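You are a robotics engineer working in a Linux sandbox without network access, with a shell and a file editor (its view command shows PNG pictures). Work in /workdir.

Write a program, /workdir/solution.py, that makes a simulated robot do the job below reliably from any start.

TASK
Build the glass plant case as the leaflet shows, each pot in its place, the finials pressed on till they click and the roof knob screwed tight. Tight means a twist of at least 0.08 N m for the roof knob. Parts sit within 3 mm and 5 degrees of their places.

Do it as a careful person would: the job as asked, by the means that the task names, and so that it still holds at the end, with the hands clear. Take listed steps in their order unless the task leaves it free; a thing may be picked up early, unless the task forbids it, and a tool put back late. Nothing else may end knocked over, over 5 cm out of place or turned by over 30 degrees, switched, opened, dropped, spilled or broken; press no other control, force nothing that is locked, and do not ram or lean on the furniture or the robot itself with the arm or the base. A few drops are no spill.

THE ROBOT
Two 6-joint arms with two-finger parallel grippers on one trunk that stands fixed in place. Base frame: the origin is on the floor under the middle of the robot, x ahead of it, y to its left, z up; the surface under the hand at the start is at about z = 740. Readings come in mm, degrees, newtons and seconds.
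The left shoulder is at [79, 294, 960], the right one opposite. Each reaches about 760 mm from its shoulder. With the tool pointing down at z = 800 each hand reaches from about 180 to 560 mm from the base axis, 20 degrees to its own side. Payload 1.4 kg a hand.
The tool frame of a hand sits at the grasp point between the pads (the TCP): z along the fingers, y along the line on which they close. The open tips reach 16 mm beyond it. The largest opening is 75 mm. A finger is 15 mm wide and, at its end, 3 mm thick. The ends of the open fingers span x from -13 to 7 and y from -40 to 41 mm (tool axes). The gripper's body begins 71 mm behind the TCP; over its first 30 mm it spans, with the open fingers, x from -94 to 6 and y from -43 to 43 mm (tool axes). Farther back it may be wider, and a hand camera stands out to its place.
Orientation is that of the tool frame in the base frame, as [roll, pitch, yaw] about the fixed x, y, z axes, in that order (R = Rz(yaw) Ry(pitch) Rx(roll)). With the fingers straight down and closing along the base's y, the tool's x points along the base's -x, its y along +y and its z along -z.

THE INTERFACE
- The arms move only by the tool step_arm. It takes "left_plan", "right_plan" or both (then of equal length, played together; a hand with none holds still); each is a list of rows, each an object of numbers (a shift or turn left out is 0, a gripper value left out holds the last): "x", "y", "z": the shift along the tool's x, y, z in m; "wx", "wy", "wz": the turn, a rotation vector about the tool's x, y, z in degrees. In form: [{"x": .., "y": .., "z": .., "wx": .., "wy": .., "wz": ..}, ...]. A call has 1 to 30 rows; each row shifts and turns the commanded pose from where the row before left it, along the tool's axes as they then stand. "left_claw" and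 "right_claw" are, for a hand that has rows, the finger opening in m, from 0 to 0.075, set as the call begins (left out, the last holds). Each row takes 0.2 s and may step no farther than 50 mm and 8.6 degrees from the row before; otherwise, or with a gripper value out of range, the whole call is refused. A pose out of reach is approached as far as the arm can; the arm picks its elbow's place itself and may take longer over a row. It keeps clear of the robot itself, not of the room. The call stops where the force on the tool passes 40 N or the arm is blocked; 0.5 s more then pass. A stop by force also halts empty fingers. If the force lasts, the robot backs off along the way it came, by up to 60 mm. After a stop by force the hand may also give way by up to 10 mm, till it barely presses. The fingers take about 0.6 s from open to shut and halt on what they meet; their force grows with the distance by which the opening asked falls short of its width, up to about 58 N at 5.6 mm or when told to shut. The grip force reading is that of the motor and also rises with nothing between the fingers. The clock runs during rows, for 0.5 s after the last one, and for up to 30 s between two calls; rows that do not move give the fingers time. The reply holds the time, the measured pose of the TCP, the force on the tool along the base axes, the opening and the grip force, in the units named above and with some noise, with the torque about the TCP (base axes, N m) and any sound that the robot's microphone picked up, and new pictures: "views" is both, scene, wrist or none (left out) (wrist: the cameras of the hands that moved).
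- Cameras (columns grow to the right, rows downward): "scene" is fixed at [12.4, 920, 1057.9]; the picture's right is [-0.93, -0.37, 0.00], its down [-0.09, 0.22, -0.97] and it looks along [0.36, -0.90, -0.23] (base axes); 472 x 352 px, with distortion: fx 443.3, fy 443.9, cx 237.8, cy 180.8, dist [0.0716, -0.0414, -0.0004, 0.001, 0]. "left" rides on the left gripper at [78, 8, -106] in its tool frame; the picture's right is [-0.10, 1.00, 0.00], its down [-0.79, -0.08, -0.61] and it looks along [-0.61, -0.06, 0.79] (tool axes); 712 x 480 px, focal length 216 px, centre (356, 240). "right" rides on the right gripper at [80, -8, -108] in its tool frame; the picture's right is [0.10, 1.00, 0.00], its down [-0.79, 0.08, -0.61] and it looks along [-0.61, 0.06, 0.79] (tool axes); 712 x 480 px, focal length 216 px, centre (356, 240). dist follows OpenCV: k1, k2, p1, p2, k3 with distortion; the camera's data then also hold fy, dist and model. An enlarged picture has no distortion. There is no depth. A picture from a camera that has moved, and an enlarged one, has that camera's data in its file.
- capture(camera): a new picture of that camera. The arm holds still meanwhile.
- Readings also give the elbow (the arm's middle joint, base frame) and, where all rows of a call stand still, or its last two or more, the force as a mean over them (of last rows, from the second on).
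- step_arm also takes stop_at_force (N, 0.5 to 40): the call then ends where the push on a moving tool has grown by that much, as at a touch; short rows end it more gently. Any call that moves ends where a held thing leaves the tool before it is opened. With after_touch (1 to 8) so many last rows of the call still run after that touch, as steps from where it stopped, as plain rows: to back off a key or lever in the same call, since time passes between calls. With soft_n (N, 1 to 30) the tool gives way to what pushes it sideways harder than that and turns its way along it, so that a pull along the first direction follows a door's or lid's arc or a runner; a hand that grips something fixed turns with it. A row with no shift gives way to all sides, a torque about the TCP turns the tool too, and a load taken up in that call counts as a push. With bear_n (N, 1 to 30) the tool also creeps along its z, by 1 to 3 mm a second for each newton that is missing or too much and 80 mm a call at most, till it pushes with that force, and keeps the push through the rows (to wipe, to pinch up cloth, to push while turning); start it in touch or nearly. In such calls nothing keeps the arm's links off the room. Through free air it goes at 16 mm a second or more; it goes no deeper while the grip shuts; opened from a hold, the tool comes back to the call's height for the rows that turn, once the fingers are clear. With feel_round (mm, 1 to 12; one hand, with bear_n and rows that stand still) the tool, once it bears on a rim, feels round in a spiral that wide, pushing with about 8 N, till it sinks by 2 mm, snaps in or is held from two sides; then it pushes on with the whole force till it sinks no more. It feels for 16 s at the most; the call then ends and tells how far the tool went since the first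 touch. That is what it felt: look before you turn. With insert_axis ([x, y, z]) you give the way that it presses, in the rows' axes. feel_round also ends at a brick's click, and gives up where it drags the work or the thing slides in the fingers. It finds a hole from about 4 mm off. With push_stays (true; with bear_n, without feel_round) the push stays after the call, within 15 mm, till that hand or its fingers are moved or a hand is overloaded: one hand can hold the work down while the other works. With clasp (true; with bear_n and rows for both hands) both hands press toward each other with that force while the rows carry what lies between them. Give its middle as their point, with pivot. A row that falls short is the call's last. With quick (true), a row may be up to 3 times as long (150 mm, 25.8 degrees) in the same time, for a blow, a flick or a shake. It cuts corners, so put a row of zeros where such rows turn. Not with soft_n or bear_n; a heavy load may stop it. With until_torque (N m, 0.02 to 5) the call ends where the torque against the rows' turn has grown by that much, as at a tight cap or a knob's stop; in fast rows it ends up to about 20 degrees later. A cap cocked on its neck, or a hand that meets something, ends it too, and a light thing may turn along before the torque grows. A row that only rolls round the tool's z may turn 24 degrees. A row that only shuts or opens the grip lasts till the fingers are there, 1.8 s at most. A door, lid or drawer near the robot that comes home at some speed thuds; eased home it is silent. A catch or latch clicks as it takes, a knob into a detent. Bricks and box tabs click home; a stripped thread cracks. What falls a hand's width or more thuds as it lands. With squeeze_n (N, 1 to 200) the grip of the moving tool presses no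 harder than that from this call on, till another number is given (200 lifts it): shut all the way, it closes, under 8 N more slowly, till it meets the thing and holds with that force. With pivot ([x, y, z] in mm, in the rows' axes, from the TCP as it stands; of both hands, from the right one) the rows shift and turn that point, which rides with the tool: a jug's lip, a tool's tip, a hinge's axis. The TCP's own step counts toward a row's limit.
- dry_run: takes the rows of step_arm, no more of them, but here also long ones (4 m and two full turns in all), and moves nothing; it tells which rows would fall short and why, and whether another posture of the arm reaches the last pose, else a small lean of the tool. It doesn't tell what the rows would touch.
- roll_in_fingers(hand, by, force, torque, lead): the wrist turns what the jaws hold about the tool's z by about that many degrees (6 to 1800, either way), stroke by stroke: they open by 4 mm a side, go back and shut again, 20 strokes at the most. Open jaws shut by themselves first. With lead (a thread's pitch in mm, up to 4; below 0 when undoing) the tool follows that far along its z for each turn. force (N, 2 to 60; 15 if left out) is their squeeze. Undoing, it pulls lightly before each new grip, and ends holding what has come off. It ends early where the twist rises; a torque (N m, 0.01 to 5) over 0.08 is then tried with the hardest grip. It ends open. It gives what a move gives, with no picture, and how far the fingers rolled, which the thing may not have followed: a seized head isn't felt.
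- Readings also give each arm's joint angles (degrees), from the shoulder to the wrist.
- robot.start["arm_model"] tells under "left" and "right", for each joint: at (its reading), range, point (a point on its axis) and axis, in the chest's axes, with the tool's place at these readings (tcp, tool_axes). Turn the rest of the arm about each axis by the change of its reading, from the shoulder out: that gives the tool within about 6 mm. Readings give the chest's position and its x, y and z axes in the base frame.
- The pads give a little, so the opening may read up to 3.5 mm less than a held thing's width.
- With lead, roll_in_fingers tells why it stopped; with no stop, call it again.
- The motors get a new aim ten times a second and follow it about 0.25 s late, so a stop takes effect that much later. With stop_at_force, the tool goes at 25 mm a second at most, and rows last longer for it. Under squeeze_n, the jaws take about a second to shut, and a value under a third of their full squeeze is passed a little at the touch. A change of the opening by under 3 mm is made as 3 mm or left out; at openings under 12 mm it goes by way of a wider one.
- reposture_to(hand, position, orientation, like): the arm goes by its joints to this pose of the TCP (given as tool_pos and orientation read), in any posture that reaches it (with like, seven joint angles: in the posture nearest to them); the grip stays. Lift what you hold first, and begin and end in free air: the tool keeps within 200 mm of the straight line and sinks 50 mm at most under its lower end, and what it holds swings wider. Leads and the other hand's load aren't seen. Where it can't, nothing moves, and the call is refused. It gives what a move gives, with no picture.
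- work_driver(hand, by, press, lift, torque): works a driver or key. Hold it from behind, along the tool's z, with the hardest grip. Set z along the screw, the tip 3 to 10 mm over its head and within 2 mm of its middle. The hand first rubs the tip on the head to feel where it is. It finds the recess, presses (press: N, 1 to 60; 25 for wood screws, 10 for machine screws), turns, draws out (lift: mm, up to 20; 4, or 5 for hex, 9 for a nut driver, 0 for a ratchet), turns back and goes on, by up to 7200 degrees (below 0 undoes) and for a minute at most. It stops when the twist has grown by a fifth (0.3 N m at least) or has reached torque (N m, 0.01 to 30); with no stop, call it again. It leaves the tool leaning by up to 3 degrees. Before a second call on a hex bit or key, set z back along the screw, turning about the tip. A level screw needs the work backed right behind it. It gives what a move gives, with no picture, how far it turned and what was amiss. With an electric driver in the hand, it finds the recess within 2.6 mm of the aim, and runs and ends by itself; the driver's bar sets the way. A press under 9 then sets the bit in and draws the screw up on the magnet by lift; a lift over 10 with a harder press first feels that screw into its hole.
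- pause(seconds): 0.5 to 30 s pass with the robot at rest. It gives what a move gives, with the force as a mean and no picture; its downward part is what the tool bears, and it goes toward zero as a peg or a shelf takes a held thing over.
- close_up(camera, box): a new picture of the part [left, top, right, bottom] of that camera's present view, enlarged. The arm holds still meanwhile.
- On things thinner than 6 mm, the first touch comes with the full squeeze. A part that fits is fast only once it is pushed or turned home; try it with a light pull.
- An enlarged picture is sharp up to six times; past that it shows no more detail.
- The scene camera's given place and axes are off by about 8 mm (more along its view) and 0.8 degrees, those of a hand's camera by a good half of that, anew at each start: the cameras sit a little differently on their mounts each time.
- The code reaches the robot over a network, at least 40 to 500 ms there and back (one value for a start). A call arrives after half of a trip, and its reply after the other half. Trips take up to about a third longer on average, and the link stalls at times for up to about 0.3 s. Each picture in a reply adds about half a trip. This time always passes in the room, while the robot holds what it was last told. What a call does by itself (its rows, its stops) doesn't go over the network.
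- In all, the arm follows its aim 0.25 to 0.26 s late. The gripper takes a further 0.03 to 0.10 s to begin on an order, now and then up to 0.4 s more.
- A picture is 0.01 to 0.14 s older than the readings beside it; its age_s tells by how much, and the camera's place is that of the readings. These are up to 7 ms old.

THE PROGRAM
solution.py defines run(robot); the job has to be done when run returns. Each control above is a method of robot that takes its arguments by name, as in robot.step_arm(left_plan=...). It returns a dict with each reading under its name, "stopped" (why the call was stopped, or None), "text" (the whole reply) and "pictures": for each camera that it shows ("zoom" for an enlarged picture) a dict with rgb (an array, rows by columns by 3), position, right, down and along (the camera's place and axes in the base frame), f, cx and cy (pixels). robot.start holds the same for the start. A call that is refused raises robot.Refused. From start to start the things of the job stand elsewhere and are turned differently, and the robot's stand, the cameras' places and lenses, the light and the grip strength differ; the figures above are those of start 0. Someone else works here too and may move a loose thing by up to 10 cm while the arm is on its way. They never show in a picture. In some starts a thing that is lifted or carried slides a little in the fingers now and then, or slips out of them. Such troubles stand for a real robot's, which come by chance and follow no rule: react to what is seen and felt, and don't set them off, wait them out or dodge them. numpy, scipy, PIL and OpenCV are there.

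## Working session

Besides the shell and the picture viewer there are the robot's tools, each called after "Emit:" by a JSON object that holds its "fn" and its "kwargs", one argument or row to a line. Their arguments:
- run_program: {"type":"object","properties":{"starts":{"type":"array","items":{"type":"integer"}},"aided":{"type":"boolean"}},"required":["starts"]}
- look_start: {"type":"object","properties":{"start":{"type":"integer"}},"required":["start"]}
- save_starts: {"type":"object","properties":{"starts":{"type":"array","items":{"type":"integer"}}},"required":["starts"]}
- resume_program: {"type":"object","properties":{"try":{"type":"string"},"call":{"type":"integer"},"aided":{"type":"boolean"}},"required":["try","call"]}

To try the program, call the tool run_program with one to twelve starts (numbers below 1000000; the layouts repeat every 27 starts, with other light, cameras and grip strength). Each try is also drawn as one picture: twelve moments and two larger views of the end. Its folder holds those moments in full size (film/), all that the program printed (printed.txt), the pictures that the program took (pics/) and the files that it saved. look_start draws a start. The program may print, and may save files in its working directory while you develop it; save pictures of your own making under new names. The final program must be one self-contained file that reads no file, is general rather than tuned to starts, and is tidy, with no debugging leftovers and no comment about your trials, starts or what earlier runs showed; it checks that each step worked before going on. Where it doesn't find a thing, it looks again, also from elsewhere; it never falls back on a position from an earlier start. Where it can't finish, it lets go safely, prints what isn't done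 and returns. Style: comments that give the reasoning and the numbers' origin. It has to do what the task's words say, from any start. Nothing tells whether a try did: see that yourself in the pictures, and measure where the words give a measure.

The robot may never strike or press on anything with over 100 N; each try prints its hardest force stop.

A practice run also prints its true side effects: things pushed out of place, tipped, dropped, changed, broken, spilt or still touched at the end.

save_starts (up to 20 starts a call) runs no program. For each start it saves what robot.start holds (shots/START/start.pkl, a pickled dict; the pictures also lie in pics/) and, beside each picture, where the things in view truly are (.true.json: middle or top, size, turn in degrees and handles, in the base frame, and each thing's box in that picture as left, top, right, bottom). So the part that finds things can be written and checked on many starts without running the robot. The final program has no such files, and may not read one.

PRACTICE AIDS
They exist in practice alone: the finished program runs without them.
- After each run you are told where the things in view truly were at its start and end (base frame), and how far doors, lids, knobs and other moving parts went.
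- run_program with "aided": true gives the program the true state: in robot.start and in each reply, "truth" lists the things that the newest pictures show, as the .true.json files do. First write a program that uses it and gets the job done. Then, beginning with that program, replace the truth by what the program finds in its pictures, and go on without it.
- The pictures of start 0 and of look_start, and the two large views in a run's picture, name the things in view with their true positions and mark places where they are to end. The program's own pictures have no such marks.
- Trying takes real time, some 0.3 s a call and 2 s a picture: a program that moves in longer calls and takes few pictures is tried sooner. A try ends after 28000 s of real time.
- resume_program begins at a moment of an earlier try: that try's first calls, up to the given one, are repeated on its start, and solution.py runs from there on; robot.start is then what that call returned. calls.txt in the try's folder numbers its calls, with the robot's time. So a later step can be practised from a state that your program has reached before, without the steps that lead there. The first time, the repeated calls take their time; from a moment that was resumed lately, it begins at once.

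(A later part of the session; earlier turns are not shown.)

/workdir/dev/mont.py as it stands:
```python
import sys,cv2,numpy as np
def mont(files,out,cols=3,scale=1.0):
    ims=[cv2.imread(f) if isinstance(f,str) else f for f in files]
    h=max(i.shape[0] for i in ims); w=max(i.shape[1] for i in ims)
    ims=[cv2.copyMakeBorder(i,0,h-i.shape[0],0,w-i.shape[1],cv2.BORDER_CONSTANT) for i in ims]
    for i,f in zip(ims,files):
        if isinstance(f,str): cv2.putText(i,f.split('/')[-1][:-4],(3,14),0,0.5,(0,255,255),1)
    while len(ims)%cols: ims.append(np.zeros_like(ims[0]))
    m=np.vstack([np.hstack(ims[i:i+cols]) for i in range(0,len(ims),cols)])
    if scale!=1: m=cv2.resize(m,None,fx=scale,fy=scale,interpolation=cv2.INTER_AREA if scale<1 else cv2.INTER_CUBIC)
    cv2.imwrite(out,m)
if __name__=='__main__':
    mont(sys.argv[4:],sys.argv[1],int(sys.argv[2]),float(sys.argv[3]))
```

```bash
cd /workdir/dev/src; cat 50_arm.py 70_plan.py
```

```text
# ---------------------------------------------------------------------------------------------
# Moving and looking with one arm
# ---------------------------------------------------------------------------------------------

class Trouble(Exception):
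    """A step did not work out."""


def camera_pose(picture):
    T = shift(*picture["position"])
    axes = np.array([picture["right"], picture["down"], picture["along"]]).T
    T[:3, :3] = Rotation.from_matrix(axes).as_matrix()
    return T


class Arm:
    """Poses given to and by this class are true poses; joint angles are readings."""

    def __init__(self, robot, hand):
        self.robot, self.hand = robot, hand
        self.side = 1 if hand == "left" else -1
        self.kin = Kinematics(robot.start["arm_model"][hand], np.array(robot.start["chest position"]))
        self.held_width = 0.0  # what the fingers read when they closed on their load
        self.clicked = False
        self.note(robot.start)
        mount = inverse(self.kin.forward(self.q)) @ camera_pose(robot.start["pictures"][hand])
        self.model = ArmModel(self.kin, mount)
        self.aim = self.kin.forward(self.q)  # the commanded pose, in the readings' terms
        self.parked = False

    def note(self, reply):
        read = shift(*reply[self.hand + "_tool_pos"])
        read[:3, :3] = Rotation.from_euler("xyz", reply[self.hand + "_orientation"], degrees=True).as_matrix()
        self.q = self.kin.joints_for(read)
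        self.width = reply[self.hand + "_width"]
        self.force = np.array(reply[self.hand + "_ft_force"])
        self.clicked |= "click" in reply["text"].lower()
        self.reply = reply

    def resync(self):
        """After the robot has changed the command by itself, that is taken to be where the tool is."""
        self.aim = self.kin.forward(self.q)

    @property
    def slipped(self):
        return self.width < max(self.held_width - 5, self.held_width / 2)

    @property
    def pose(self):
        return self.model.true_pose(self.q)

    def joints_for(self, T):
        return self.model.joints_for(T)

    def play(self, rows, opening=None, **options):
        """Sends rows of (shift in mm, turn in degrees). Says whether the robot stopped them."""
        keys = ("x", "y", "z", "wx", "wy", "wz")
        plan = [dict(zip(keys, map(float, np.multiply(row, [1e-3] * 3 + [1] * 3)))) for row in rows]
        if opening is not None:
            options[self.hand + "_claw"] = float(np.clip(opening, 0, 75)) / 1000
        for first in range(0, len(plan), 30):
            self.note(self.robot.step_arm(**{self.hand + "_plan": plan[first:first + 30]}, **options))
            if self.reply["stopped"]:
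                self.resync()
                break
        else:
            self.aim = functools.reduce(np.matmul, from_vector(rows), self.aim)
        if self.slipped:
            raise Trouble("the %s hand lost its load" % self.hand)
        return bool(self.reply["stopped"])

    def follow(self, postures, stride=40.0, wait=0, **options):
        """Passes through these postures, at up to `stride` mm a row, easing in and out, after
        `wait` rows at rest."""
        corners = np.vstack([self.kin.joints_for(self.aim), postures])
        fine = np.vstack([np.linspace(a, b, 12, endpoint=False) for a, b in zip(corners, corners[1:])]
                         + [corners[-1:]])
        poses = self.kin.forward(fine)
        distance, angle = gap(poses[:-1], poses[1:])
        way = np.r_[0, np.cumsum(np.maximum(distance, 5.5 * angle))] / stride
        count = int(np.ceil(way[-1] + 1.0)) if way[-1] > 0.3 else 1
        speeds = np.minimum(np.minimum(np.arange(count), np.arange(count)[::-1]) / 2 + 0.5, 1)
        marks = np.r_[0, np.cumsum(speeds)] / speeds.sum() * way[-1]
        poses = self.kin.forward(np.transpose([np.interp(marks, way, joint) for joint in fine.T]))
        rows = np.pad(to_vector(inverse(poses[:-1]) @ poses[1:]), ((wait, 1), (0, 0)))
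        return self.play(rows, **options)

    @property
    def aimed(self):
        """Where the tool would be if nothing held it back."""
        return self.model.true_pose(self.kin.joints_for(self.aim))

    @property
    def lag(self):
        """How far the tool is held above its command."""
        return self.pose[2, 3] - self.aimed[2, 3]

    def slide(self, *goals, stride=25.0, **options):
        """Moves the command straight to each goal in turn."""
        poses = [between(A, B, np.linspace(0, 1, 2 + int(gap(A, B)[0] / 12))[1:])
                 for A, B in zip((self.aimed, *goals), goals)]
        return self.follow(self.joints_for(np.concatenate(poses)), stride, **options)

    def nudge(self, goal, point, share, down=0.0):
        """Changes the command by a share of what the tool lacks to the goal, turning about a point
        of the tool frame, and takes it `down` besides."""
        here = shift(*place_of(self.pose, point))
        miss = to_vector(inverse(here) @ goal @ inverse(self.pose) @ here)
        return self.slide(raised(here @ from_vector(share * miss) @ inverse(here) @ self.aimed, -down), stride=12)

    def settle(self, goal, points=((0, 0, 0),), within=0.6):
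        """Brings some points of the tool frame to where they are at the goal. The joints stick and
        then slip by about a millimetre, so each correction takes only part of the miss."""
        for _ in range(5):
            if norm((apply(goal, points) - apply(self.pose, points)) * [1, 1, 0.5], axis=1).max() < within:
                break
            self.nudge(goal, np.mean(points, 0), 0.7)

    def set_fingers(self, opening, **options):
        self.play([np.zeros(6)], opening, **options)

    def picture(self, box):
        return self.robot.close_up(camera=self.hand, box=[float(side) for side in box])["pictures"]["zoom"]

    def view(self, point=None, radius=0.0, box=None):
        """A new picture: whole, or enlarged to a box of pixels or to `radius` mm round a point."""
        whole = self.robot.start["pictures"][self.hand]
        size = np.array(whole["rgb"].shape[1::-1], float)
        if point is not None:
            seen = place_of(inverse(self.pose @ self.model.mount()), point)
            depth = max(seen[2], 30)
            half = size / 2 * np.clip(2 * radius * whole["f"] / depth / size[1], 1 / 6, 1)
            middle = np.clip(seen[:2] / depth * whole["f"] + size / 2, half, size - half)
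            box = (*(middle - half), *(middle + half))
        picture = self.picture(box or (0, 0, *size))
        return View(picture, self.pose @ self.model.mount(), hand_solids(self.width) @ inverse(self.pose))


# ---------------------------------------------------------------------------------------------
# Planning: which hand takes a part in which way, and where the plinth has to stand for that
# ---------------------------------------------------------------------------------------------

LIFT = 26  # a part is lifted straight by this much: the holders' holes are 17 mm deep
DETOUR = 0.9  # the cost of putting a part down on the way; an easy hold costs about 0.3


class Seat:
    """A place for a part, on the table or in a `base`.

    entry:  how far above that place the part may first touch what guides it
    aim:    how well it has to be aimed there
    home:   a part that comes to rest lower than this is in; one that rests higher is caught
    guides: the kinds of things in the base that tell best where the place is
    """

    def __init__(self, local, base=None, entry=0.0, aim=0.8, home=3.5, guides=()):
        self.local, self.base = local, base
        self.entry, self.aim, self.home, self.guides = entry, aim, home, guides

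    @property
    def pose(self):
        return self.base.pose @ self.local if self.base else self.local


class Leg:
    """One carry: the arm, its pose in the part's frame, its opening, and the seat with the spin
    about z at which the part arrives there. `choice` is the hold's place in a table of costs."""

    def __init__(self, arm, grip, opening, seat, spin=np.eye(4), choice=None):
        self.arm, self.grip, self.opening = arm, grip, opening
        self.seat, self.spin, self.choice = seat, spin, choice


class Planner(Survey):
    def __init__(self, robot):
        super().__init__(robot)
        plinth = self.plinth
        self.kept_clear = []  # solids over the ways of the plinth and the rack
        self.rack_home = None  # where the rack stood before it was pulled
        self.rng = np.random.default_rng(0)
        self.sockets = [Seat(shift(x, y, 7), plinth, 17, home=6) for x, y in SOCKETS]
        # A pane has to pass the posts' pins, which end 131 mm above the plinth's top.
        groove = functools.partial(Seat, base=plinth, entry=131, home=5, guides=(PLINTH, POST))
        self.grooves = {LONG_PANE: [groove(shift(0, y, 24)) for y in (55, -55)],
                        SHORT_PANE: [groove(flat_pose(x, 0, 24, 90)) for x in (80, -80)]}
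        self.pins = [Seat(shift(x, y, 144), plinth, 11, home=6, guides=(FRAME, POST)) for x, y in SOCKETS]
        self.seats = {GRID: Seat(shift(z=6), plinth, 18, 1.1),
                      FRAME: Seat(shift(z=134), plinth, 21, 1.0, guides=(POST,)),
                      ROOF: Seat(shift(z=138), plinth, 29, 1.1, 3, (FRAME,)),
                      KNOB: Seat(shift(z=199), plinth, 10, 0.6, 14, (ROOF,))}
        slots = [Seat(pane.local, self.rack, 17, home=6) for pane in self.panes]
        holes = [Seat(post.local, self.stand, 17, home=6) for post in self.posts]
        self.holes = {POST: holes + self.sockets, SHORT_PANE: slots[:2], LONG_PANE: slots[2:]}

    def ease(self, kind, poses, rise, solids=None):
        """Costs [pose, arm, spin, grip] of holding a thing at these poses: for joints near their
        limits, a leaning hand and, if solids are given, little room and a blocked view."""
        poses = np.reshape(poses, (-1, 4, 4))
        spins = kind.spins if lean_of(poses[0]) < 45 else kind.spins[:1]
        tools = poses[:, None, None] @ spins[:, None] @ kind.grips
        path = np.array([tools, tools @ shift(z=-kind.back), raised(tools, rise)])
        costs = []
        for arm in self.arms:
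            q = arm.joints_for(path)
            slack = arm.kin.slack(q).min(0)
            cost = np.where(slack > 1.5, np.exp(-np.abs(slack) / 7), np.inf) + ((180 - lean_of(tools)) / 90) ** 2
            cost[..., kind.exact:] += 0.15
            for opening in np.unique(kind.openings) if solids is not None else ():
                some = np.isfinite(cost) & (kind.openings == opening)
                if some.any():
                    room = self.clearance(arm, q[:, some], opening, solids).reshape(3, -1).min(0)
                    cost[some] += np.where(room > -1, 0.7 * np.exp(-np.abs(room + 1) / 3), np.inf)
                    eyes = place_of(path[1][some], arm.model.given_mount[:3, 3])
                    cost[some] += np.mean([hidden(solids, point, eyes, -1)
                                           for point in apply(poses[0], thinned(kind.shape.hull, 7))], 0)
            costs.append(cost)
        return np.stack(costs, 1)

    def is_free(self, seat):
        return all(norm(thing.pose[:3, 3] - seat.pose[:3, 3]) > 5 for thing in self.things)

    def ground(self, without=()):
        """The things on the table as plain boxes."""
        return [thing.shape.bounds @ inverse(thing.pose) for thing in self.things
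                if not (thing in without or thing.base or thing.lost)]

    def spots(self, thing):
        """Free seats where a part may be put down and taken anew."""
        seats = [seat for seat in self.holes.get(thing.kind, ()) if self.is_free(seat)]
        ground = np.array(self.ground([thing]) + self.kept_clear)
        for stance in thing.kind.stances[:0 if thing.kind in self.holes else 1]:
            x, y, yaw = self.rng.uniform((200, -560, 0), (680, 600, 360), (9000, 3)).T
            poses = flat_pose(x, y, TABLE, yaw) @ stance
            poses = poses[norm(poses[:, :2, 3] - thing.pose[:2, 3], axis=1) > 15]
            for points in ([thing.shape.middle], thing.shape.filling):
                points = apply(poses, points) * [1, 1, 0] + [0, 0, TABLE + 5]
                room = np.array([depth_outside(ground, some) for some in np.swapaxes(points, 0, 1)]).T
                poses = poses[np.minimum(room - 12, self.on_mat(points) - 3).min(1) > 0]
            seats += [Seat(pose, aim=4, home=6) for pose in poses[:200]]
        return seats

    def plan(self, thing, seat, detour=DETOUR, whim=0.0, held=None):
        """The next leg towards the seat: straight there, or to a spot where it can be taken in a
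        better way or by the other hand. Without a seat, just to any free spot. Costs are blurred by
        `whim`, so that what has failed is not tried over and over. `held` is the leg under way."""
        kind, solids = thing.kind, self.solids([thing])

        def costs_at(seat):
            costs = self.ease(kind, seat.pose, max(seat.entry + 12, LIFT), solids)[0]
            return costs + self.rng.uniform(0, whim, costs.shape)

        if held:
            here = np.full((2, kind.fold, len(kind.grips)), np.inf)
            here[held.choice] = 0
        else:
            here = costs_at(Seat(thing.pose))
        start, best = here.min(1), (np.inf,)
        if seat:
            there = costs_at(seat)
            there[..., kind.exact:] = np.inf
            end = there.min(1)
            best = ((start + end).min(), seat, there)

        def by_way_of(costs):
            hold = costs.min(-2)
            onward = (hold + end).min((-2, -1)) if seat else hold.min((-2, -1))
            # Where no single stop will do, one that gets the part into easy reach is a step ahead.
            return (start + hold).min((-2, -1)) + np.minimum(onward, hold.min((-2, -1)) + 6) + detour

        if not seat or best[0] > start.min() + end.min() + detour:
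            spots = self.spots(thing)
            rough = [by_way_of(self.ease(kind, spot.pose, LIFT)[0]) for spot in spots]
            for count, index in enumerate(np.argsort(rough)[:60]):
                costs = costs_at(spots[index])
                best = min(best, (by_way_of(costs), spots[index], costs), key=lambda way: way[0])
                if count >= 8 and best[0] < 5:
                    break
        if not np.isfinite(best[0]):
            raise Trouble("no hand can carry the %s" % thing.name)
        _, seat, there = best
        arm, grip = np.unravel_index((start + there.min(1)).argmin(), start.shape)
        first, last = here[arm, :, grip].argmin(), there[arm, :, grip].argmin()
        return Leg(self.arms[arm], kind.spins[first] @ kind.grips[grip], kind.openings[grip], seat,
                   kind.spins[last] @ inverse(kind.spins[first]), (arm, first, grip))

    def hardest(self, kind, seats):
        """Of the free seats the one that is hardest to reach: it goes first, while there is room."""
        seats = [seat for seat in seats if self.is_free(seat)]
        costs = self.ease(kind, [seat.pose for seat in seats], seats[0].entry + 12)
        arm = self.ease(kind, [thing.pose for thing in self.things if thing.kind is kind and thing.base is not self.plinth],
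                        LIFT).min((0, 2, 3)).argmin()
        return seats[costs[:, arm, :, :kind.exact].min((1, 2)).argmax()]

    def rack_site(self):
        """Where the rack has to stand for the farthest pane in it. The wrist lies in the plane of
        a pane that the hand grips, so no lean of the hand helps with one that is out of reach."""
        home = self.rack.pose if self.rack_home is None else self.rack_home
        pane = max(self.family(self.rack)[1:], key=lambda pane: pane.local[1, 3], default=None)
        if not pane:
            return home
        pulls = np.arange(0, 200, 8)
        costs = self.ease(pane.kind, home @ shift(y=-pulls) @ pane.local, LIFT).min((1, 2, 3))
        return home @ shift(y=-pulls[np.argmin(np.maximum(costs, 0.25) + pulls / 500)])

    def swept(self, thing, goal):
        return list(thing.shape.bounds @ inverse(between(thing.pose, goal, np.linspace(0, 1, 8))))

    def in_the_way(self, thing, goal, room=10):
        solids = np.array(self.swept(thing, goal))
        others = [other for other in self.things if not (other is thing or other.base or other.lost)]
        return [other for other in others
                if depth_outside(solids, apply(other.pose, other.shape.filling) * [1, 1, 0] + [0, 0, TABLE + 5]).min() < room]

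    def site_costs(self, sites):
        """How hard the building is with the plinth at each of these poses."""
        total = np.zeros(len(sites))
        jobs = [(POST, self.sockets), *self.grooves.items(), (FINIAL, self.pins)]
        for kind, seats in jobs + [(kind, [self.seats[kind]]) for kind in (FRAME, ROOF, KNOB)]:
            # Panes can't be handed over, and posts only by way of a socket.
            holder = {POST: self.stand, LONG_PANE: self.rack, SHORT_PANE: self.rack}.get(kind)
            extra = np.zeros(2)
            if holder:
                extra[np.argmax([norm(holder.middle[:2] - arm.kin.base) for arm in self.arms])] = 1 if kind is POST else 9
            for seat in seats:
                costs = self.ease(kind.sparse, sites @ seat.local, seat.entry + 12).min((2, 3))
                total += np.minimum((costs + extra).min(1), 9)
        return total

    def best_site(self, stuck):
        """Where the plinth should stand, and the leg that drags it there (None if it does).
        Things in the way can be put aside, except those that are `stuck`."""
        plinth, now = self.plinth, self.plinth.pose
        x, y, spin = combinations(range(280, 470, 20), range(-60, 260, 24), range(-36, 37, 12))
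        sites = flat_pose(x, y, TABLE, yaw_of(now) + spin)
        holders = self.swept(self.rack, self.rack_site())
        holders += [thing.shape.bounds @ inverse(thing.pose) for thing in (self.stand, self.easel)]
        points = apply(sites, plinth.shape.filling[plinth.shape.filling[:, 2] < 5] + (0, 0, 5))
        room, inside = depth_outside(np.array(holders), points).min(1), self.on_mat(points).min(1)

        # Pulled by a wall, the plinth swings round like a trailer; its weight bears about 100 mm
        # from its middle. A hold will do if that swing is about the wanted one.
        holds = (PLINTH.spins[:, None] @ PLINTH.grips).reshape(-1, 4, 4)
        held = place_of(holds, (0, 0, 7))
        lever, way = held @ now[:3, :3].T, apply(sites, held) - apply(now, held)
        before, length = wrapped(bearing(lever) - bearing(way)), norm(lever[:, :2], axis=1)
        decay = np.exp(-norm(way, axis=2) * length / (length ** 2 + 100 ** 2))
        swing = 2 * np.degrees(np.arctan(np.tan(np.radians(before) / 2) * decay)) - before
        awkward = ((swing - spin[:, None]) / 8) ** 2 + (before / 110) ** 4

        keep = (room > 12) & (inside > -22) & (awkward.min(1) < 1.5)  # the table has a rim beyond the mat
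        sites, awkward = sites[keep], awkward[keep]
        costs = (self.site_costs(sites) + gap(now, sites)[0] / 250 + np.exp(-room[keep] / 20)
                 + np.maximum(-inside[keep], 0) / 30)
        best = (self.site_costs(now[None])[0] - 0.7, None)
        here = self.ease(PLINTH, now, 0, self.solids([plinth]))[0].reshape(2, -1)
        for index in np.argsort(costs)[:40]:
            site = sites[index]
            others = self.in_the_way(plinth, site)
            cost = costs[index] + sum(np.inf if other in stuck else 0.3 + other.shape.radius / 100
                                      for other in others)
            if cost < best[0]:
                there = self.ease(PLINTH, site, 0, self.solids([plinth] + others))[0].reshape(2, -1)
                hold = here + there + awkward[index]
                arm, grip = np.unravel_index(hold.argmin(), hold.shape)
                leg = Leg(self.arms[arm], holds[grip], PLINTH.openings[0], Seat(site))
                best = min(best, (cost + hold.min() / 2, leg), key=lambda way: way[0])
        return best[1]
```

```bash
cd /workdir/dev/src; cat 75_hands.py 80_job.py
```

```text
# ---------------------------------------------------------------------------------------------
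# Taking and setting down. The last millimetres always go by what the hand's own camera sees of
# the part and of its seat, so that the arm's remaining errors cancel.
# ---------------------------------------------------------------------------------------------

class Hands(Planner):
    def see(self, things, views, doubt, pose=None):
        """Fits things that are fixed to one another; unless that is clear, also with more doubt."""
        shape, blockers = as_one(things), self.blockers(things)
        views = [view.behind(blockers) for view in views]
        best, to_beat = None, 0.5
        for factor in (1, 3, 7):
            fit = fit_pose(shape, things[0].pose if pose is None else pose, factor * doubt, views)
            if fit.good(to_beat):
                best, to_beat = fit.pose, fit.share + 0.06
            if to_beat > 0.9:
                break
        if best is None:
            raise Trouble("the %s is not where it was expected" % things[0].name)
        return best

    def look_again(self, thing, arm=None, like=None):
        """Looks from well above at a thing on the table. Says whether it had moved."""
        before = thing.pose
        view = self.look_at(thing.middle, thing.shape.radius + 55, self.family(thing), arm and [arm], like)
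        merit, seen, _ = self.judge(thing, before, [view], 4)
        thing.put(NOWHERE)
        if merit < 0.75:  # a holder that is off by one hole would still fit quite well
            search = Search([view.behind(self.blockers())], 4, before[:2, 3], [thing.shape.radius + 110] * 2)
            rival = self.guesses(thing, search, thing.kind.stances, 4)[0]
            if rival[0] > merit + 0.08:
                merit, seen, _ = rival
        if merit > 0.45:
            thing.lay(seen)
        elif not self.look_for([thing], before[:3, 3]):
            if not len(thing.kind.grips) or thing is self.plinth:
                thing.put(before)  # what it holds is still to be kept clear of
            raise Trouble("the %s was not found" % thing.name)
        # Of the poses that look alike, the one nearest to the old one is the true one.
        if lean_of(thing.pose) < 45:
            thing.put(min(thing.pose @ thing.kind.spins, key=lambda pose: gap(pose, before)[1]))
        return norm(place_of(before, thing.shape.middle) - thing.middle) > 8 or gap(before, thing.pose)[1] > 8

    def locate(self, thing, seats=()):
        """Finds a part that is not where it should be: in a hole near by, or on the table."""
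        near = self.plinth.middle if thing.lost else thing.middle
        thing.put(NOWHERE)
        seats = [seat for seat in (*seats, *self.holes.get(thing.kind, ()))
                 if seat.base and self.is_free(seat) and norm(seat.pose[:2, 3] - near[:2]) < 150]
        for seat in sorted(seats, key=lambda seat: norm(seat.pose[:2, 3] - near[:2])):
            view = self.look_at(place_of(seat.pose, thing.shape.middle), thing.shape.radius + 30)
            merit, seen, _ = self.judge(thing, seat.pose, [view], 2)
            if merit > 0.6 and gap(seen, seat.pose)[0] < 8:
                return thing.put(seat.pose, seat.base)
        if not self.look_for([thing], near):
            raise Trouble("the %s was not found" % thing.name)

    def withdraw(self, arm, distance, opening, wait=3):
        """Opens the fingers and draws them back along themselves, as far as the arm can."""
        arm.held_width = 0.0
        tools = arm.pose @ shift(z=-np.linspace(0, distance, 8))
        reached = np.logical_and.accumulate(arm.kin.slack(arm.joints_for(tools)) > -8)
        arm.slide(tools[max(reached.sum() - 1, 0)], stride=20, wait=wait, opening=max(opening, 13))

    def grasp(self, thing, leg):
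        """Closes the fingers on a thing. Gives its pose in the tool frame."""
        arm, kind = leg.arm, thing.kind
        self.travel(arm, thing.pose @ leg.grip @ shift(z=-kind.back), opening=leg.opening)
        view = arm.view(thing.middle, thing.shape.radius + 25)
        doubt = table_doubt(thing.pose, view, 1.5)
        if thing.base:
            doubt = np.hstack([doubt, np.diag([0, 0, 0, 0.6, 0.6, 0])])  # it may lean in its hole
        tool = self.see([thing], [view], doubt) @ leg.grip
        if gap(tool, thing.pose @ leg.grip)[0] > 12:
            raise Trouble("the %s has moved" % thing.name)
        try:
            if arm.slide(tool @ shift(z=8 - kind.back), tool, stride=20) or gap(tool, arm.pose)[0] > 8:
                raise Trouble("the fingers could not get round the %s" % thing.name)
            arm.settle(tool, within=1.2)
            missed = to_vector(inverse(tool) @ arm.pose)
            arm.set_fingers(0)
            if not max(kind.width - 4.5, 1) < arm.width < leg.opening - 8 or norm(missed[:3]) > 4:
                raise Trouble("the fingers did not close well on the %s" % thing.name)
        except Trouble:
            self.withdraw(arm, kind.back, leg.opening)
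            raise
        arm.held_width = arm.width
        # The pads centre it and square it up; along them it stays as it was.
        return inverse(leg.grip @ from_vector(missed * [1, 0, 1, 0, 1, 0]))

    def take(self, thing, leg):
        thing.local, thing.base = self.grasp(thing, leg), leg.arm
        leg.arm.slide(raised(leg.arm.aimed, LIFT + 3), stride=12)

    @staticmethod
    def feet(thing):
        """The corners of a part's foot, in its own frame."""
        x, y, _ = thing.shape.filling.max(0)
        return np.array([(a * x, b * y, 0) for a, b in CORNERS])

    def see_both(self, arm, thing, seat):
        """Looks at the held part and its seat, whole and close up. Gives the seat's pose."""
        feet = self.feet(thing)
        views = [arm.view(thing.middle, max(thing.shape.radius + 20, 100 if seat.base else 0))]
        if seat.base:
            spots = apply(thing.pose, feet if thing.shape.radius > 76 else [(0, 0, 0)])
            spots = spots[::2] if feet[0, 1] < 5 else spots
            views += [arm.view(spot, 38) for spot in spots if len(spots) < 2 or views[0].shows(spot[None] + 0.0)]
        doubt = doubt_about(thing.pose, arm.pose, [1.2, 0.4, 1.2, 0.6, 1.5, 0.6])
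        thing.put(self.see([thing], views, doubt), arm)
        if not seat.base:
            return seat.pose
        guides = [other for other in self.family(seat.base) if other.kind in seat.guides] or [seat.base]
        known = guides[0].pose
        return self.see(guides, views, table_doubt(known, views[0], 1.0)) @ inverse(known) @ seat.pose

    def hover(self, thing, leg):
        """Brings the part over its seat. Gives the pose at which it will be home, as seen from there."""
        arm, seat = leg.arm, leg.seat
        self.travel(arm, raised(seat.pose @ leg.spin, seat.entry + 12) @ inverse(thing.local))
        for _ in range(3):
            goal = self.see_both(arm, thing, seat) @ leg.spin
            above = raised(goal, seat.entry + 12)
            if norm(apply(above, self.feet(thing)) - apply(thing.pose, self.feet(thing)), axis=1).max() < 9:
                break
            arm.slide(above @ inverse(thing.local))
        return goal

    @staticmethod
    def height(thing, goal):
        return place_of(inverse(goal) @ thing.pose, (0, 0, 0))[2]

    def lower(self, arm, thing, goal, seat):
        """Lowers the part till it rests on something, and gives its height there. The arm is a
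        spring of about 2 N per mm, so the way that it lags behind its command tells of a touch
        better than its force reading."""
        feet = apply(thing.local, self.feet(thing))
        tool = goal @ inverse(thing.local)
        arm.slide(raised(tool, seat.entry + 4))
        arm.settle(raised(tool, seat.entry + 4), feet, seat.aim)
        free, height = min(arm.lag, 1), self.height(thing, goal)
        while height > -4:
            # Short steps, so that being caught costs 25 N at most.
            step = np.clip(height + 6 - (arm.lag - free), 4, 9 if height > seat.entry - 32 else 13)
            stopped = arm.nudge(raised(tool, height), feet.mean(0), 0.4, step)
            before, height = height, self.height(thing, goal)
            if stopped or arm.lag - free > (4.5 if before - height < 0.6 * step else 8):
                break
        return height

    def press_on(self, arm, thing):
        """Pushes harder by about 6 N at a time till the click; such a fit takes 30 N at most."""
        for _ in range(9):
            if arm.clicked or arm.lag > 19 or arm.slide(raised(arm.aimed, -3)):
                break
        if not arm.clicked:
            raise Trouble("the %s did not click" % thing.name)

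    def screw_on(self, arm, thing):
        arm.slide(raised(arm.pose, -2.5))
        arm.held_width = 0.0
        for by in (360, 1080, 1800, 1800):
            arm.note(arm.robot.roll_in_fingers(hand=arm.hand, by=by, force=20, torque=0.12, lead=1.0))
            arm.resync()
            log('rolled', by, arm.pose[:3, 3], arm.width, arm.force, arm.reply['clock'])
            arm.view(thing.middle, 40)
            if arm.reply['stopped']:
                break

    def let_go(self, arm, thing):
        """Takes the strain off the arm first, or it would spring against the part."""
        arm.slide(raised(arm.pose, -1))
        self.withdraw(arm, thing.kind.back, arm.width + 9)

    def check_seated(self, arm, thing, goal):
        """Looks whether the part has stayed where it was let go."""
        view = arm.view(thing.middle, thing.shape.radius + 25)
        doubt = np.hstack([table_doubt(goal, view, 1.0, 0.5), np.diag([0, 0, 0, 0.6, 0.6, 0])])
        seen = self.see([thing], [view], doubt, goal)
        off = place_of(seen, thing.shape.middle) - place_of(goal, thing.shape.middle)
        if norm(off[:2]) > 2.8 or abs(off[2]) > 4 or lean_of(inverse(goal) @ seen) > 4:
            thing.put(seen, thing.base)
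            raise Trouble("the %s does not sit in its place" % thing.name)

    def set_down(self, thing, leg):
        arm, seat = leg.arm, leg.seat
        # If the seen place does not take it, places round that are tried.
        for x, y in ((0, 0), (0, 0), (1.2, 0), (-1.2, 0), (0, 1.2), (0, -1.2)):
            goal = shift(x, y) @ self.hover(thing, leg)
            arm.clicked = False
            if self.lower(arm, thing, goal, seat) < seat.home:
                break
            arm.slide(raised(goal, seat.entry + 12) @ inverse(thing.local), stride=15)
        else:
            raise Trouble("the %s does not go in" % thing.name)
        if seat in self.pins:
            self.press_on(arm, thing)
        if seat is self.seats[KNOB]:
            self.screw_on(arm, thing)
        thing.put(seat.pose @ leg.spin, seat.base)
        self.let_go(arm, thing)
        if seat.base:
            self.check_seated(arm, thing, goal)


# ---------------------------------------------------------------------------------------------
# The job, in the leaflet's order
# ---------------------------------------------------------------------------------------------

class Job(Hands):
    def fetch(self, thing, seat, detour, whim):
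        """Looks once more where a part is, and picks it up. Gives the leg that it is taken for."""
        if thing.lost:
            self.locate(thing)
        leg = self.plan(thing, seat, detour, whim)
        like = leg.arm.joints_for(thing.pose @ leg.grip @ shift(z=-100))
        if self.look_again(thing.base or thing, leg.arm, like):
            leg = self.plan(thing, seat, detour, whim)
        self.leg = leg
        self.take(thing, leg)
        return leg

    def recover(self, thing, troubles):
        """After trouble with a part: gets the hand into free air and finds out how things stand."""
        leg = self.leg
        if thing.base in self.arms and leg.arm.slipped:
            thing.put(thing.pose)
            self.withdraw(leg.arm, thing.kind.back, leg.opening, 1)
            self.locate(thing, [leg.seat])
        elif thing.base in self.arms:
            if leg.seat.base:
                depth = leg.seat.entry + 12 - self.height(thing, leg.seat.pose)
                if depth > 3 and norm(thing.pose[:2, 3] - leg.seat.pose[:2, 3]) < 20:
                    leg.arm.slide(raised(leg.arm.pose, depth), stride=15)
                self.look_again(leg.seat.base)
        elif thing.base and troubles > 1:
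            self.look_again(thing.base)
            self.locate(thing, [leg.seat] if leg else [])

    def carry(self, thing, seat):
        """Brings a part to its seat, by as many legs as it takes; with no seat, out of the way."""
        self.leg, legs, troubles, upset = None, 0, 0, False
        while legs < 7:
            try:
                if upset:
                    upset = False
                    self.recover(thing, troubles)
                detour, whim = DETOUR * (1 + legs), 0.25 * troubles
                if thing.base in self.arms:
                    self.leg = self.plan(thing, seat, detour, whim, self.leg)
                else:
                    self.fetch(thing, seat, detour, whim)
                self.set_down(thing, self.leg)
                legs += 1
                if self.leg.seat is seat or not seat:
                    return
            except Trouble:
                troubles, upset = troubles + 1, True
                if troubles > 5:
                    raise
        raise Trouble("the %s could not be brought to its place" % thing.name)

    def clear_way(self, thing, goal, stuck):
        """Puts aside what is in a thing's way. What cannot be moved is added to `stuck`."""
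        self.kept_clear = self.swept(thing, goal) + self.swept(self.rack, self.rack_site())
        for other in self.in_the_way(thing, goal):
            if other not in stuck:
                try:
                    self.plan(other, None)
                except Trouble:
                    stuck.append(other)
                    return False
                self.carry(other, None)
        return True

    def drag(self, thing, handle, leg):
        """Slides a thing over the table to the leg's seat, by a handle that is part of it."""
        arm = leg.arm
        local = self.grasp(handle, leg) @ inverse(handle.pose) @ thing.pose
        try:
            tool = leg.seat.pose @ inverse(local)
            arm.slide(tool, stride=16)
            # The soft arm trails by the friction's pull, which is made up for.
            arm.slide(shift(*np.clip(tool[:2, 3] - arm.pose[:2, 3], -25, 25)) @ arm.aimed, stride=10)
        finally:
            thing.lay(arm.pose @ local)
            arm.held_width = 0.0
            self.let_go(arm, handle)
        self.look_again(thing, arm)

    def site_plinth(self):
        plinth, stuck = self.plinth, [self.rack, self.stand, self.easel]
        for _ in range(8):
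            leg = self.best_site(stuck)
            if not leg:
                break
            try:
                if self.clear_way(plinth, leg.seat.pose, stuck) and not self.look_again(plinth, leg.arm):
                    self.drag(plinth, plinth, leg)
            except Trouble:
                if any(map(self.carried, self.arms)):
                    raise
        self.kept_clear = self.swept(self.rack, self.rack_site())
        self.front = 1 if plinth.pose[0, 1] > 0 else -1

    def site_rack(self):
        """Pulls the rack into reach by its first pane, and takes it back when the far panes are out."""
        rack = self.rack
        for _ in range(4):
            site = self.rack_site()
            away = 0 if self.rack_home is None else gap(self.rack_home, rack.pose)[0]
            ahead = (inverse(site) @ rack.pose)[1, 3]
            if ahead < 6 and (away < 30 or ahead > -12):
                return
            try:
                self.clear_way(rack, site, [self.plinth, self.stand, self.easel])
                if self.look_again(rack):
                    continue
                pane = min(self.family(rack)[1:], key=lambda pane: pane.local[1, 3])
                costs = self.ease(pane.kind, [pane.pose, site @ pane.local], 0, self.solids([pane]))
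                here = self.ease(pane.kind, site @ pane.local, 0, self.solids(self.family(rack)))[0]
                arm, spin, grip = np.unravel_index((costs[0] + here).argmin(), here.shape)
                self.rack_home = rack.pose if self.rack_home is None else self.rack_home
                self.drag(rack, pane, Leg(self.arms[arm], pane.kind.spins[spin] @ pane.kind.grips[grip],
                                          pane.kind.openings[grip], Seat(site)))
            except Trouble:
                if any(map(self.carried, self.arms)):
                    raise

    def plant(self, colour):
        """The leaflet shows the case with a long side to the front, which is the one nearer to the
        robot: orange and blue stand at the back, orange and yellow on the left."""
        x, y = {"orange": (-36, 22), "blue": (36, 22), "yellow": (-36, -22), "white": (36, -22)}[colour]
        seat = Seat(shift(self.front * x, self.front * y, 6), self.plinth, 14, 1.0, 6)
        self.carry(next(pot for pot in self.pots if colour in pot.name), seat)

    def fit_next(self, things, seats):
        """Takes the part that is easiest to get at to the hardest of the free seats."""
        loose = [thing for thing in things if thing.base is not self.plinth]
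        thing = min(loose, key=lambda thing: min(norm(thing.middle - (*arm.kin.base, TABLE)) for arm in self.arms))
        self.carry(thing, self.hardest(thing.kind, seats))

    def fit_pane(self, panes):
        self.site_rack()
        self.fit_next(panes, self.grooves[panes[0].kind])

    def steps(self):
        yield "finding the parts", self.survey
        yield "bringing the plinth within reach", self.site_plinth
        yield "the grid", functools.partial(self.carry, self.grid, self.seats[GRID])
        for colour in POT_COLOURS:
            yield "the %s pot" % colour, functools.partial(self.plant, colour)
        for _ in range(4):
            yield "the posts", functools.partial(self.fit_next, self.posts, self.sockets)
        # The long panes stand behind the short ones, which are needed to move the rack by.
        for panes in (self.panes[2:], self.panes[2:], self.panes[:2], self.panes[:2]):
            yield "the panes", functools.partial(self.fit_pane, panes)
        yield "the frame", functools.partial(self.carry, self.frame, self.seats[FRAME])
        for _ in range(4):
            yield "the finials", functools.partial(self.fit_next, self.finials, self.pins)
        yield "the roof", functools.partial(self.carry, self.roof, self.seats[ROOF])
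        yield "the knob", functools.partial(self.carry, self.knob, self.seats[KNOB])
```

```bash
cd /workdir/dev; cat src/60_bench.py xdev.py cfg.py lib.py
```

```text
# ---------------------------------------------------------------------------------------------
# What stands on the table, and how the arms get about without touching it
# ---------------------------------------------------------------------------------------------

NOWHERE = shift(z=-2000)  # where a thing is kept while its place is not known


class Thing:
    """A part or a holder. Its pose is kept relative to `base`: a holder, the plinth or an arm."""

    def __init__(self, name, kind, local=NOWHERE, base=None):
        self.name, self.kind, self.shape = name, kind, kind.shape
        self.local, self.base = local, base

    @property
    def pose(self):
        return self.base.pose @ self.local if self.base else self.local

    @property
    def middle(self):
        return place_of(self.pose, self.shape.middle)

    @property
    def lost(self):
        return self.pose[2, 3] < 0

    def put(self, pose, base=None):
        self.base = base
        self.local = inverse(base.pose) @ pose if base else pose

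    def lay(self, seen):
        """Notes that it lies on the table, in the stance nearest to how it was seen."""
        stance = min(self.kind.stances, key=lambda stance: abs(lean_of(stance) - lean_of(seen)))
        yaw = bearing(seen[:, 2]) if lean_of(stance) > 45 else yaw_of(seen)
        foot = place_of(seen, self.shape.middle) - place_of(turn(Z_AXIS, yaw) @ stance, self.shape.middle)
        self.put(flat_pose(foot[0], foot[1], TABLE, yaw) @ stance)


class Bench:
    # The table (set low, since fingertips must come close to it) and the arms' platform.
    FIXED = [box(0, 2000, -2000, 2000, 0, TABLE - 3), box(-300, 176, -420, 420, 780, 850),
             block(55, 55, 850, 1010, 68, 300), block(55, 55, 850, 1010, 68, -300)]
    PACE = np.array([7, 7, 6, 4, 4, 2.5])  # about how many mm the hand moves per degree of a joint

    def __init__(self, robot):
        self.arms = [Arm(robot, "left"), Arm(robot, "right")]
        self.things = []
        self.barred = []  # further room that is kept out of

    def add(self, *details):
        self.things.append(Thing(*details))
        return self.things[-1]

    def carried(self, arm):
        return next((thing for thing in self.things if thing.base is arm), None)

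    def family(self, thing):
        return [thing] + [other for other in self.things if other.base is thing]

    def solids(self, without=()):
        things = [thing for thing in self.things if thing not in without and not thing.lost]
        return np.concatenate([np.array(self.FIXED + self.barred)]
                              + [thing.shape.solids @ inverse(thing.pose) for thing in things])

    def blockers(self, without=()):
        """The solids that may hide one thing behind another."""
        things = [thing for thing in self.things if thing not in without and not thing.lost]
        return np.concatenate([self.FIXED[1:]] + [thing.shape.opaque @ inverse(thing.pose) for thing in things])

    def clearance(self, arm, q, width, solids, load=None):
        """For each posture, the least room between these solids and the hand, the forearm and a
        load (points in the tool frame), or between the hand and its own upper arm."""
        q = np.reshape(q, (-1, 6))
        if len(q) > 60:
            return np.concatenate([self.clearance(arm, some, width, solids, load)
                                   for some in np.array_split(q, 2)])
        spheres = hand_spheres(round(width), tuple(arm.model.given_mount[:3, 3]))
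        if load is not None:
            spheres = np.vstack([spheres, np.c_[load, np.zeros(len(load))]])
        centres = apply(arm.model.true_pose(q), spheres[:, :3])
        links = arm.kin.links(q)
        shoulder, elbow, fourth = (place_of(links[j], arm.kin.points[j])[:, None] for j in (1, 2, 3))
        forearm = fourth + np.linspace(0, 0.7, 4)[:, None] * (elbow - fourth)
        along = np.clip(((centres - shoulder) * unit(elbow - shoulder)).sum(-1, keepdims=True), 0, 264)
        own = norm(centres - shoulder - along * unit(elbow - shoulder), axis=-1) - 36
        room = np.minimum(depth_outside(solids, centres), own) - spheres[:, 3]
        return np.minimum(room.min(1), depth_outside(solids, forearm).min(1) - 42)

    def route(self, arm, goal, width):
        """Postures that lead to the goal with room to spare, or None."""
        held = self.carried(arm)
        solids = self.solids([held])
        load = apply(held.local, held.shape.hull) if held else None
        ends = self.clearance(arm, [arm.q, goal], width, solids, load)
        if ends[1] < -2 or arm.kin.slack(goal) < -1:
            return None

        def lifted(q, degrees):
            # Leaning the shoulder back raises the wrist at any reach; the hand keeps its pitch.
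            return np.clip(q + degrees * np.array([0, -1, 0, 1, 0, 0]), *(arm.kin.limits + [3, -3]).T)

        def steps(way):
            return norm(np.diff(way, axis=0) * self.PACE, axis=1)

        ways = [[lifted(arm.q, a), lifted(goal, b)] for a, b in itertools.product(range(0, 45, 6), repeat=2)]
        rng = np.random.default_rng(0)
        for first, last in ways * 3:
            # Turning the hand while it is drawn in or stretched out gets it round things that it
            # can't pass over.
            aside = rng.uniform(-1, 1, 6) * [10, 0, 25, 25, 15, 15]
            middle = first + rng.uniform(0, 1, 6) * (last - first) + aside
            ways.append([first, lifted(middle, rng.uniform(0, 20)), last])
        best, best_spare = None, -np.inf
        for way in sorted((np.array([arm.q, *way, goal]) for way in ways), key=lambda way: steps(way).sum()):
            marks = np.r_[0, np.cumsum(steps(way))]
            at = np.linspace(0, marks[-1], 2 + int(marks[-1] / 20))
            q = np.transpose([np.interp(at, marks, joint) for joint in way.T])
            # A moving arm cuts corners by a centimetre, so the room must grow away from the ends.
            wanted = np.minimum(np.minimum(ends[0] + 0.06 * at, ends[1] + 0.06 * at[::-1]), 14) - 1
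            spare = (self.clearance(arm, q, width, solids, load) - wanted).min()
            if spare >= 0:
                return way[1:]
            if spare > best_spare:
                best, best_spare = way[1:], spare
        return best if best_spare > -6 else None

    def go(self, arm, *choices, opening=None):
        if gap(arm.pose, arm.aimed)[0] > 6:
            arm.resync()
        ways = (self.route(arm, arm.joints_for(tool), opening or arm.width) for tool in choices[:6])
        way = next((way for way in ways if way is not None), None)
        if way is None:
            raise Trouble("no free way for the %s arm" % arm.hand)
        arm.parked = False
        if arm.follow(way, 36 if self.carried(arm) else 46, opening=opening):
            raise Trouble("the %s arm was stopped: %s" % (arm.hand, arm.reply["stopped"]))

    def park(self, arm):
        """Out to its own side, where the other arm never comes."""
        if not arm.parked:
            self.go(arm, pointing((225, 510 * arm.side, 1010), 50 * arm.side))
            arm.parked = True

    def travel(self, arm, *choices, opening=None):
        """Goes to the first of these tool poses that there is a way to."""
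        for other in self.arms:
            if other is not arm:
                self.park(other)
        self.go(arm, *choices, opening=opening)

    def viewpoints(self, arm, point, distance, without=()):
        """Tool poses that the arm can take with a point about this far off in the clear part of
        its camera's view, the camera's places, and a cost for each."""
        turned, tilt, side, back = combinations(range(-90, 91, 30), range(-15, 61, 15), (-25, 0, 25),
                                                np.array([1, 1.35, 1.8, 2.4]) * (distance - 120))
        # The point is put 20 degrees off the fingers' line, where they hide least.
        tools = (pointing(point, bearing(point[:2] - arm.kin.base), tilt, side) @ turn(Z_AXIS, -turned)
                 @ shift(0.36 * (back + 108) - 80, 0, -back))
        q = arm.joints_for(tools)
        keep = np.flatnonzero(arm.kin.slack(q) > 4)
        keep = keep[self.clearance(arm, q[keep], arm.width, self.solids([self.carried(arm)])) > 16]
        eyes = place_of(tools[keep], arm.model.given_mount[:3, 3])
        slant = np.degrees(np.arccos(unit(eyes - point)[:, 2]))
        blockers = self.blockers(without)
        blocked = sum(hidden(blockers, point + (9 * a, 9 * b, 0), eyes, 2) for a, b in CORNERS)
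        return tools[keep], eyes, norm(eyes - point, axis=1) / distance + (slant / 60) ** 2 + 0.5 * blocked


# ======================= development harness (never in the final file) =======================
import pickle,time,os,traceback,json
np.set_printoptions(precision=2,suppress=True,linewidth=200)
CFG=json.load(open('/workdir/dev/cfg.json'))
T0=time.time(); LOGF=open('trace.txt','w'); PICS=[0]
def log(*a): print('[%d %.0fs]'%(Proxy.calls,time.time()-T0),*a,file=LOGF,flush=True)
class Proxy:
    calls=0
    def __init__(s,robot,start): s.robot,s.start,s.Refused=robot,start,robot.Refused
    def __getattr__(s,name):
        f=getattr(s.robot,name)
        def call(**k):
            r=f(**k); Proxy.calls+=1; Proxy.last=r
            extra=[l for l in r['text'].split('\n') if not l.startswith(('left_','right_','clock','chest','left joints','right joints'))] if name!='close_up' else []
            if r.get('stopped') or extra: log('  !',name,r.get('stopped'),extra)
            return r
        return call
def state(job):
    ref=lambda b:None if b is None else ('arm',job.arms.index(b)) if b in job.arms else ('thing',job.things.index(b))
    return dict(things=[(t.name,t.local,ref(t.base)) for t in job.things],arms=[(a.model.errors,a.aim,a.q,a.width,a.parked) for a in job.arms],
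        attrs={k:v for k,v in vars(job).items() if k in('mat','barred','kept_clear','front','rack_home')},start=job.arms[0].robot.start,calls=Proxy.calls)
def restore(job,st):
    for t,(n,l,b) in zip(job.things,st['things']): t.name,t.local,t.base=n,l,(None if b is None else (job.arms if b[0]=='arm' else job.things)[b[1]])
    for a,v in zip(job.arms,st['arms']): a.model.errors,a.aim,a.q,a.width,a.parked=v
    vars(job).update(st['attrs'])
def drawn(view,shape,T):
    img=np.ascontiguousarray(view.rgb[:,:,::-1]); E=visible_edges(shape,T,view)
    if len(E):
        px,n,_=edge_slopes(view,T,E); o,f=view.edge_offsets(px,n,2)
        for (u,v),ok in zip(px,f&(abs(o)<1.1)): cv2.circle(img,(int(round(u*8)),int(round(v*8))),7,(255,0,255) if ok else (255,255,0),-1,cv2.LINE_AA,3)
    return img
_fit=fit_pose; WHO=['']
def fit_pose(shape,guess,doubt,views,rough=True):
    f=_fit(shape,guess,doubt,views,rough)
    if WHO[0]:
        PICS[0]+=1; d=shift(*guess[:3,3]); d=to_vector(inverse(d)@f.pose@inverse(guess)@d)
        log('   fit#%d'%PICS[0],WHO[0],'sh %.2f n %d su %.1f'%(f.share,f.count,f.surprise),'d',d,'sd',f.spread)
        cv2.imwrite('f%03d.jpg'%PICS[0],np.hstack([drawn(v,shape,f.pose) for v in views]))
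        if CFG.get('keep'): pickle.dump((guess,doubt,[(v.rgb,v.f,v.centre,v.pose,v.blockers) for v in views],WHO[0],f.pose),open('f%03d.pkl'%PICS[0],'wb'))
    return f
def wrap(cls,name,before=None,after=None):
    f=getattr(cls,name)
    def g(self,*a,**k):
        if before: before(self,*a,**k)
        try: r=f(self,*a,**k)
        finally:
            if name=='see': WHO[0]=''
        if after: after(self,r,*a,**k)
        return r
    setattr(cls,name,g)
def _leg(s,l,t=None,*a,**k):
    if l is None: return log(' no leg')
    t=t if isinstance(t,Thing) else s.plinth; A=t.pose@l.grip; B=l.seat.pose@l.spin@l.grip
    log(' leg',t.name,l.arm.hand,'from',A[:3,3].round(),'lean %.0f'%(180-lean_of(A)),'to',B[:3,3].round(),'lean %.0f'%(180-lean_of(B)),l.seat.base.name if l.seat.base else 'table')
wrap(Job,'plan',after=_leg); wrap(Job,'best_site',after=_leg)
wrap(Job,'see',before=lambda s,things,*a,**k:WHO.__setitem__(0,things[0].name+('(held)' if things[0].base in s.arms else '')))
wrap(Job,'lower',after=lambda s,h,arm,*a:log('  lowered h %.1f lag %.1f'%(h,arm.lag),'F',arm.force))
wrap(Job,'look_at',after=lambda s,v,p,*a,**k:log('  look',np.round(p)))
wrap(Job,'find',after=lambda s,r,things,*a:log(' find',things[0].name,r,*[np.round(t.middle[:2]) for t in things]))
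wrap(Job,'judge',after=lambda s,r,t,g,views,*a:len(views)==1 and r[0]>.3 and log('    judge',t.name,'%.2f'%r[0],r[1][:3,3],r[2]))
_tr=Trouble.__init__
Trouble.__init__=lambda s,*a:(log('  TROUBLE',*a),_tr(s,*a))[1]
def _play(a,r,rows,opening=None,**k):
    if CFG.get('moves'): log('      mv',len(rows),'at',a.pose[:3,3],'lag',a.pose[:3,3]-a.aimed[:3,3],'rot %.1f'%gap(a.pose,a.aimed)[1],'F',a.force,'w',a.width)
wrap(Arm,'play',after=_play)
def run(robot):
    st=pickle.load(open(CFG['ck'],'rb')) if CFG.get('ck') and robot.start['clock']>0 else None

    log('begin',time.strftime('%H:%M:%S'))
    job=Job(Proxy(robot,st['start'] if st else robot.start)); first=0
    if st: restore(job,st); Proxy.calls=st['calls']; first=st['step']
    try:
        for i,(name,step) in enumerate(job.steps()):
            if i<first: continue
            pickle.dump(dict(state(job),step=i),open('ck%02d.pkl'%i,'wb')); log('STEP',i,name)
            if i>=CFG.get('until',99): break
            if CFG.get('extra') and i==CFG.get('extra_at',first): exec(open(CFG['extra']).read(),dict(globals(),job=job)); break
            step()
        else:
            pickle.dump(dict(state(job),step=i+1),open('ck%02d.pkl'%(i+1),'wb'))
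        print('reached step',i,'calls',Proxy.calls,'real %.0f'%(time.time()-T0),'cpu %.0f'%time.process_time())
    except Exception: print('step',i,name,'call',Proxy.calls,traceback.format_exc()[-700:])
"""python3 dev/cfg.py key=value ... : writes cfg.json and builds the dev program. ck=RUN:STEP resumes"""
import sys,json,subprocess,pickle,glob
c={}
for a in sys.argv[1:]:
    k,v=a.split('=')
    if k=='ck':
        r,s=v.split(':'); d=glob.glob(f'/workdir/runs/{r}*')[0]; v=f'{d}/ck{int(s):02d}.pkl'; print('try',d.split('/')[-1],'call',pickle.load(open(v,'rb'))['calls'])
    c[k]=int(v) if v.isdigit() else v
json.dump(c,open('/workdir/dev/cfg.json','w')); subprocess.run(['python3','/workdir/dev/build.py','/workdir/dev/xdev.py'],check=True)
import os,glob
os.environ.setdefault('OMP_NUM_THREADS','1'); os.environ.setdefault('OPENBLAS_NUM_THREADS','1')
import pickle,sys,time
sys.path.insert(0,'/workdir/dev')
for f in sorted(glob.glob('/workdir/dev/src/[0-8]*.py')): exec(compile(open(f).read(),f,'exec'))
from mont import mont
np.set_printoptions(precision=2,suppress=True,linewidth=200)
def load_ck(run,step,cls=None,robot=None):
    st=pickle.load(open(glob.glob(f'/workdir/runs/{run}*')[0]+f'/ck{step:02d}.pkl','rb'))
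    class R: start=st['start']
    job=(cls or Job)(robot(st['start']) if robot else R)
    for t,(n,l,b) in zip(job.things,st['things']): t.name,t.local,t.base=n,l,(None if b is None else (job.arms if b[0]=='arm' else job.things)[b[1]])
    for a,v in zip(job.arms,st['arms']): a.model.errors,a.aim,a.q,a.width,a.parked=v
    vars(job).update(st['attrs']); return job
def plan_picture(job,name='/tmp/plan.png',extra=()):
    img=np.full((700,1300,3),255,np.uint8); px=lambda p:np.int32(np.c_[650-p[:,1],830-p[:,0]])
    cv2.polylines(img,[px(job.mat)],True,(0,160,0))
    for t,T,c in [(t,t.pose,(0,0,0)) for t in job.things if not t.lost]+list(extra):
        p=px(apply(T,t.shape.hull)); cv2.polylines(img,[cv2.convexHull(p)],True,c); cv2.putText(img,t.name[:6],tuple(p.mean(0).astype(int)-(20,0)),0,.4,(200,0,0))
    cv2.imwrite(name,img)
```

```bash
cd /workdir; ls runs/023_start0 | head -100 | tr '\n' ' '; python3 dev/mont.py /tmp/m.png 2 1 runs/023_start0/f039.jpg runs/023_start0/f042.jpg runs/023_start0/f032.jpg runs/023_start0/f035.jpg
```

```text
calls.txt ck11.pkl ck12.pkl ck13.pkl ck14.pkl ck15.pkl ck16.pkl f001.jpg f001.pkl f002.jpg f002.pkl f003.jpg f003.pkl f004.jpg f004.pkl f005.jpg f005.pkl f006.jpg f006.pkl f007.jpg f007.pkl f008.jpg f008.pkl f009.jpg f009.pkl f010.jpg f010.pkl f011.jpg f011.pkl f012.jpg f012.pkl f013.jpg f013.pkl f014.jpg f014.pkl f015.jpg f015.pkl f016.jpg f016.pkl f017.jpg f017.pkl f018.jpg f018.pkl f019.jpg f019.pkl f020.jpg f020.pkl f021.jpg f021.pkl f022.jpg f022.pkl f023.jpg f023.pkl f024.jpg f024.pkl f025.jpg f025.pkl f026.jpg f026.pkl f027.jpg f027.pkl f028.jpg f028.pkl f029.jpg f029.pkl f030.jpg f030.pkl f031.jpg f031.pkl f032.jpg f032.pkl f033.jpg f033.pkl f034.jpg f034.pkl f035.jpg f035.pkl f036.jpg f036.pkl f037.jpg f037.pkl f038.jpg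 f038.pkl f039.jpg f039.pkl f040.jpg f040.pkl f041.jpg f041.pkl f042.jpg f042.pkl f043.jpg f043.pkl f044.jpg f044.pkl f045.jpg f045.pkl f046.jpg f046.pkl f047.jpg 
```

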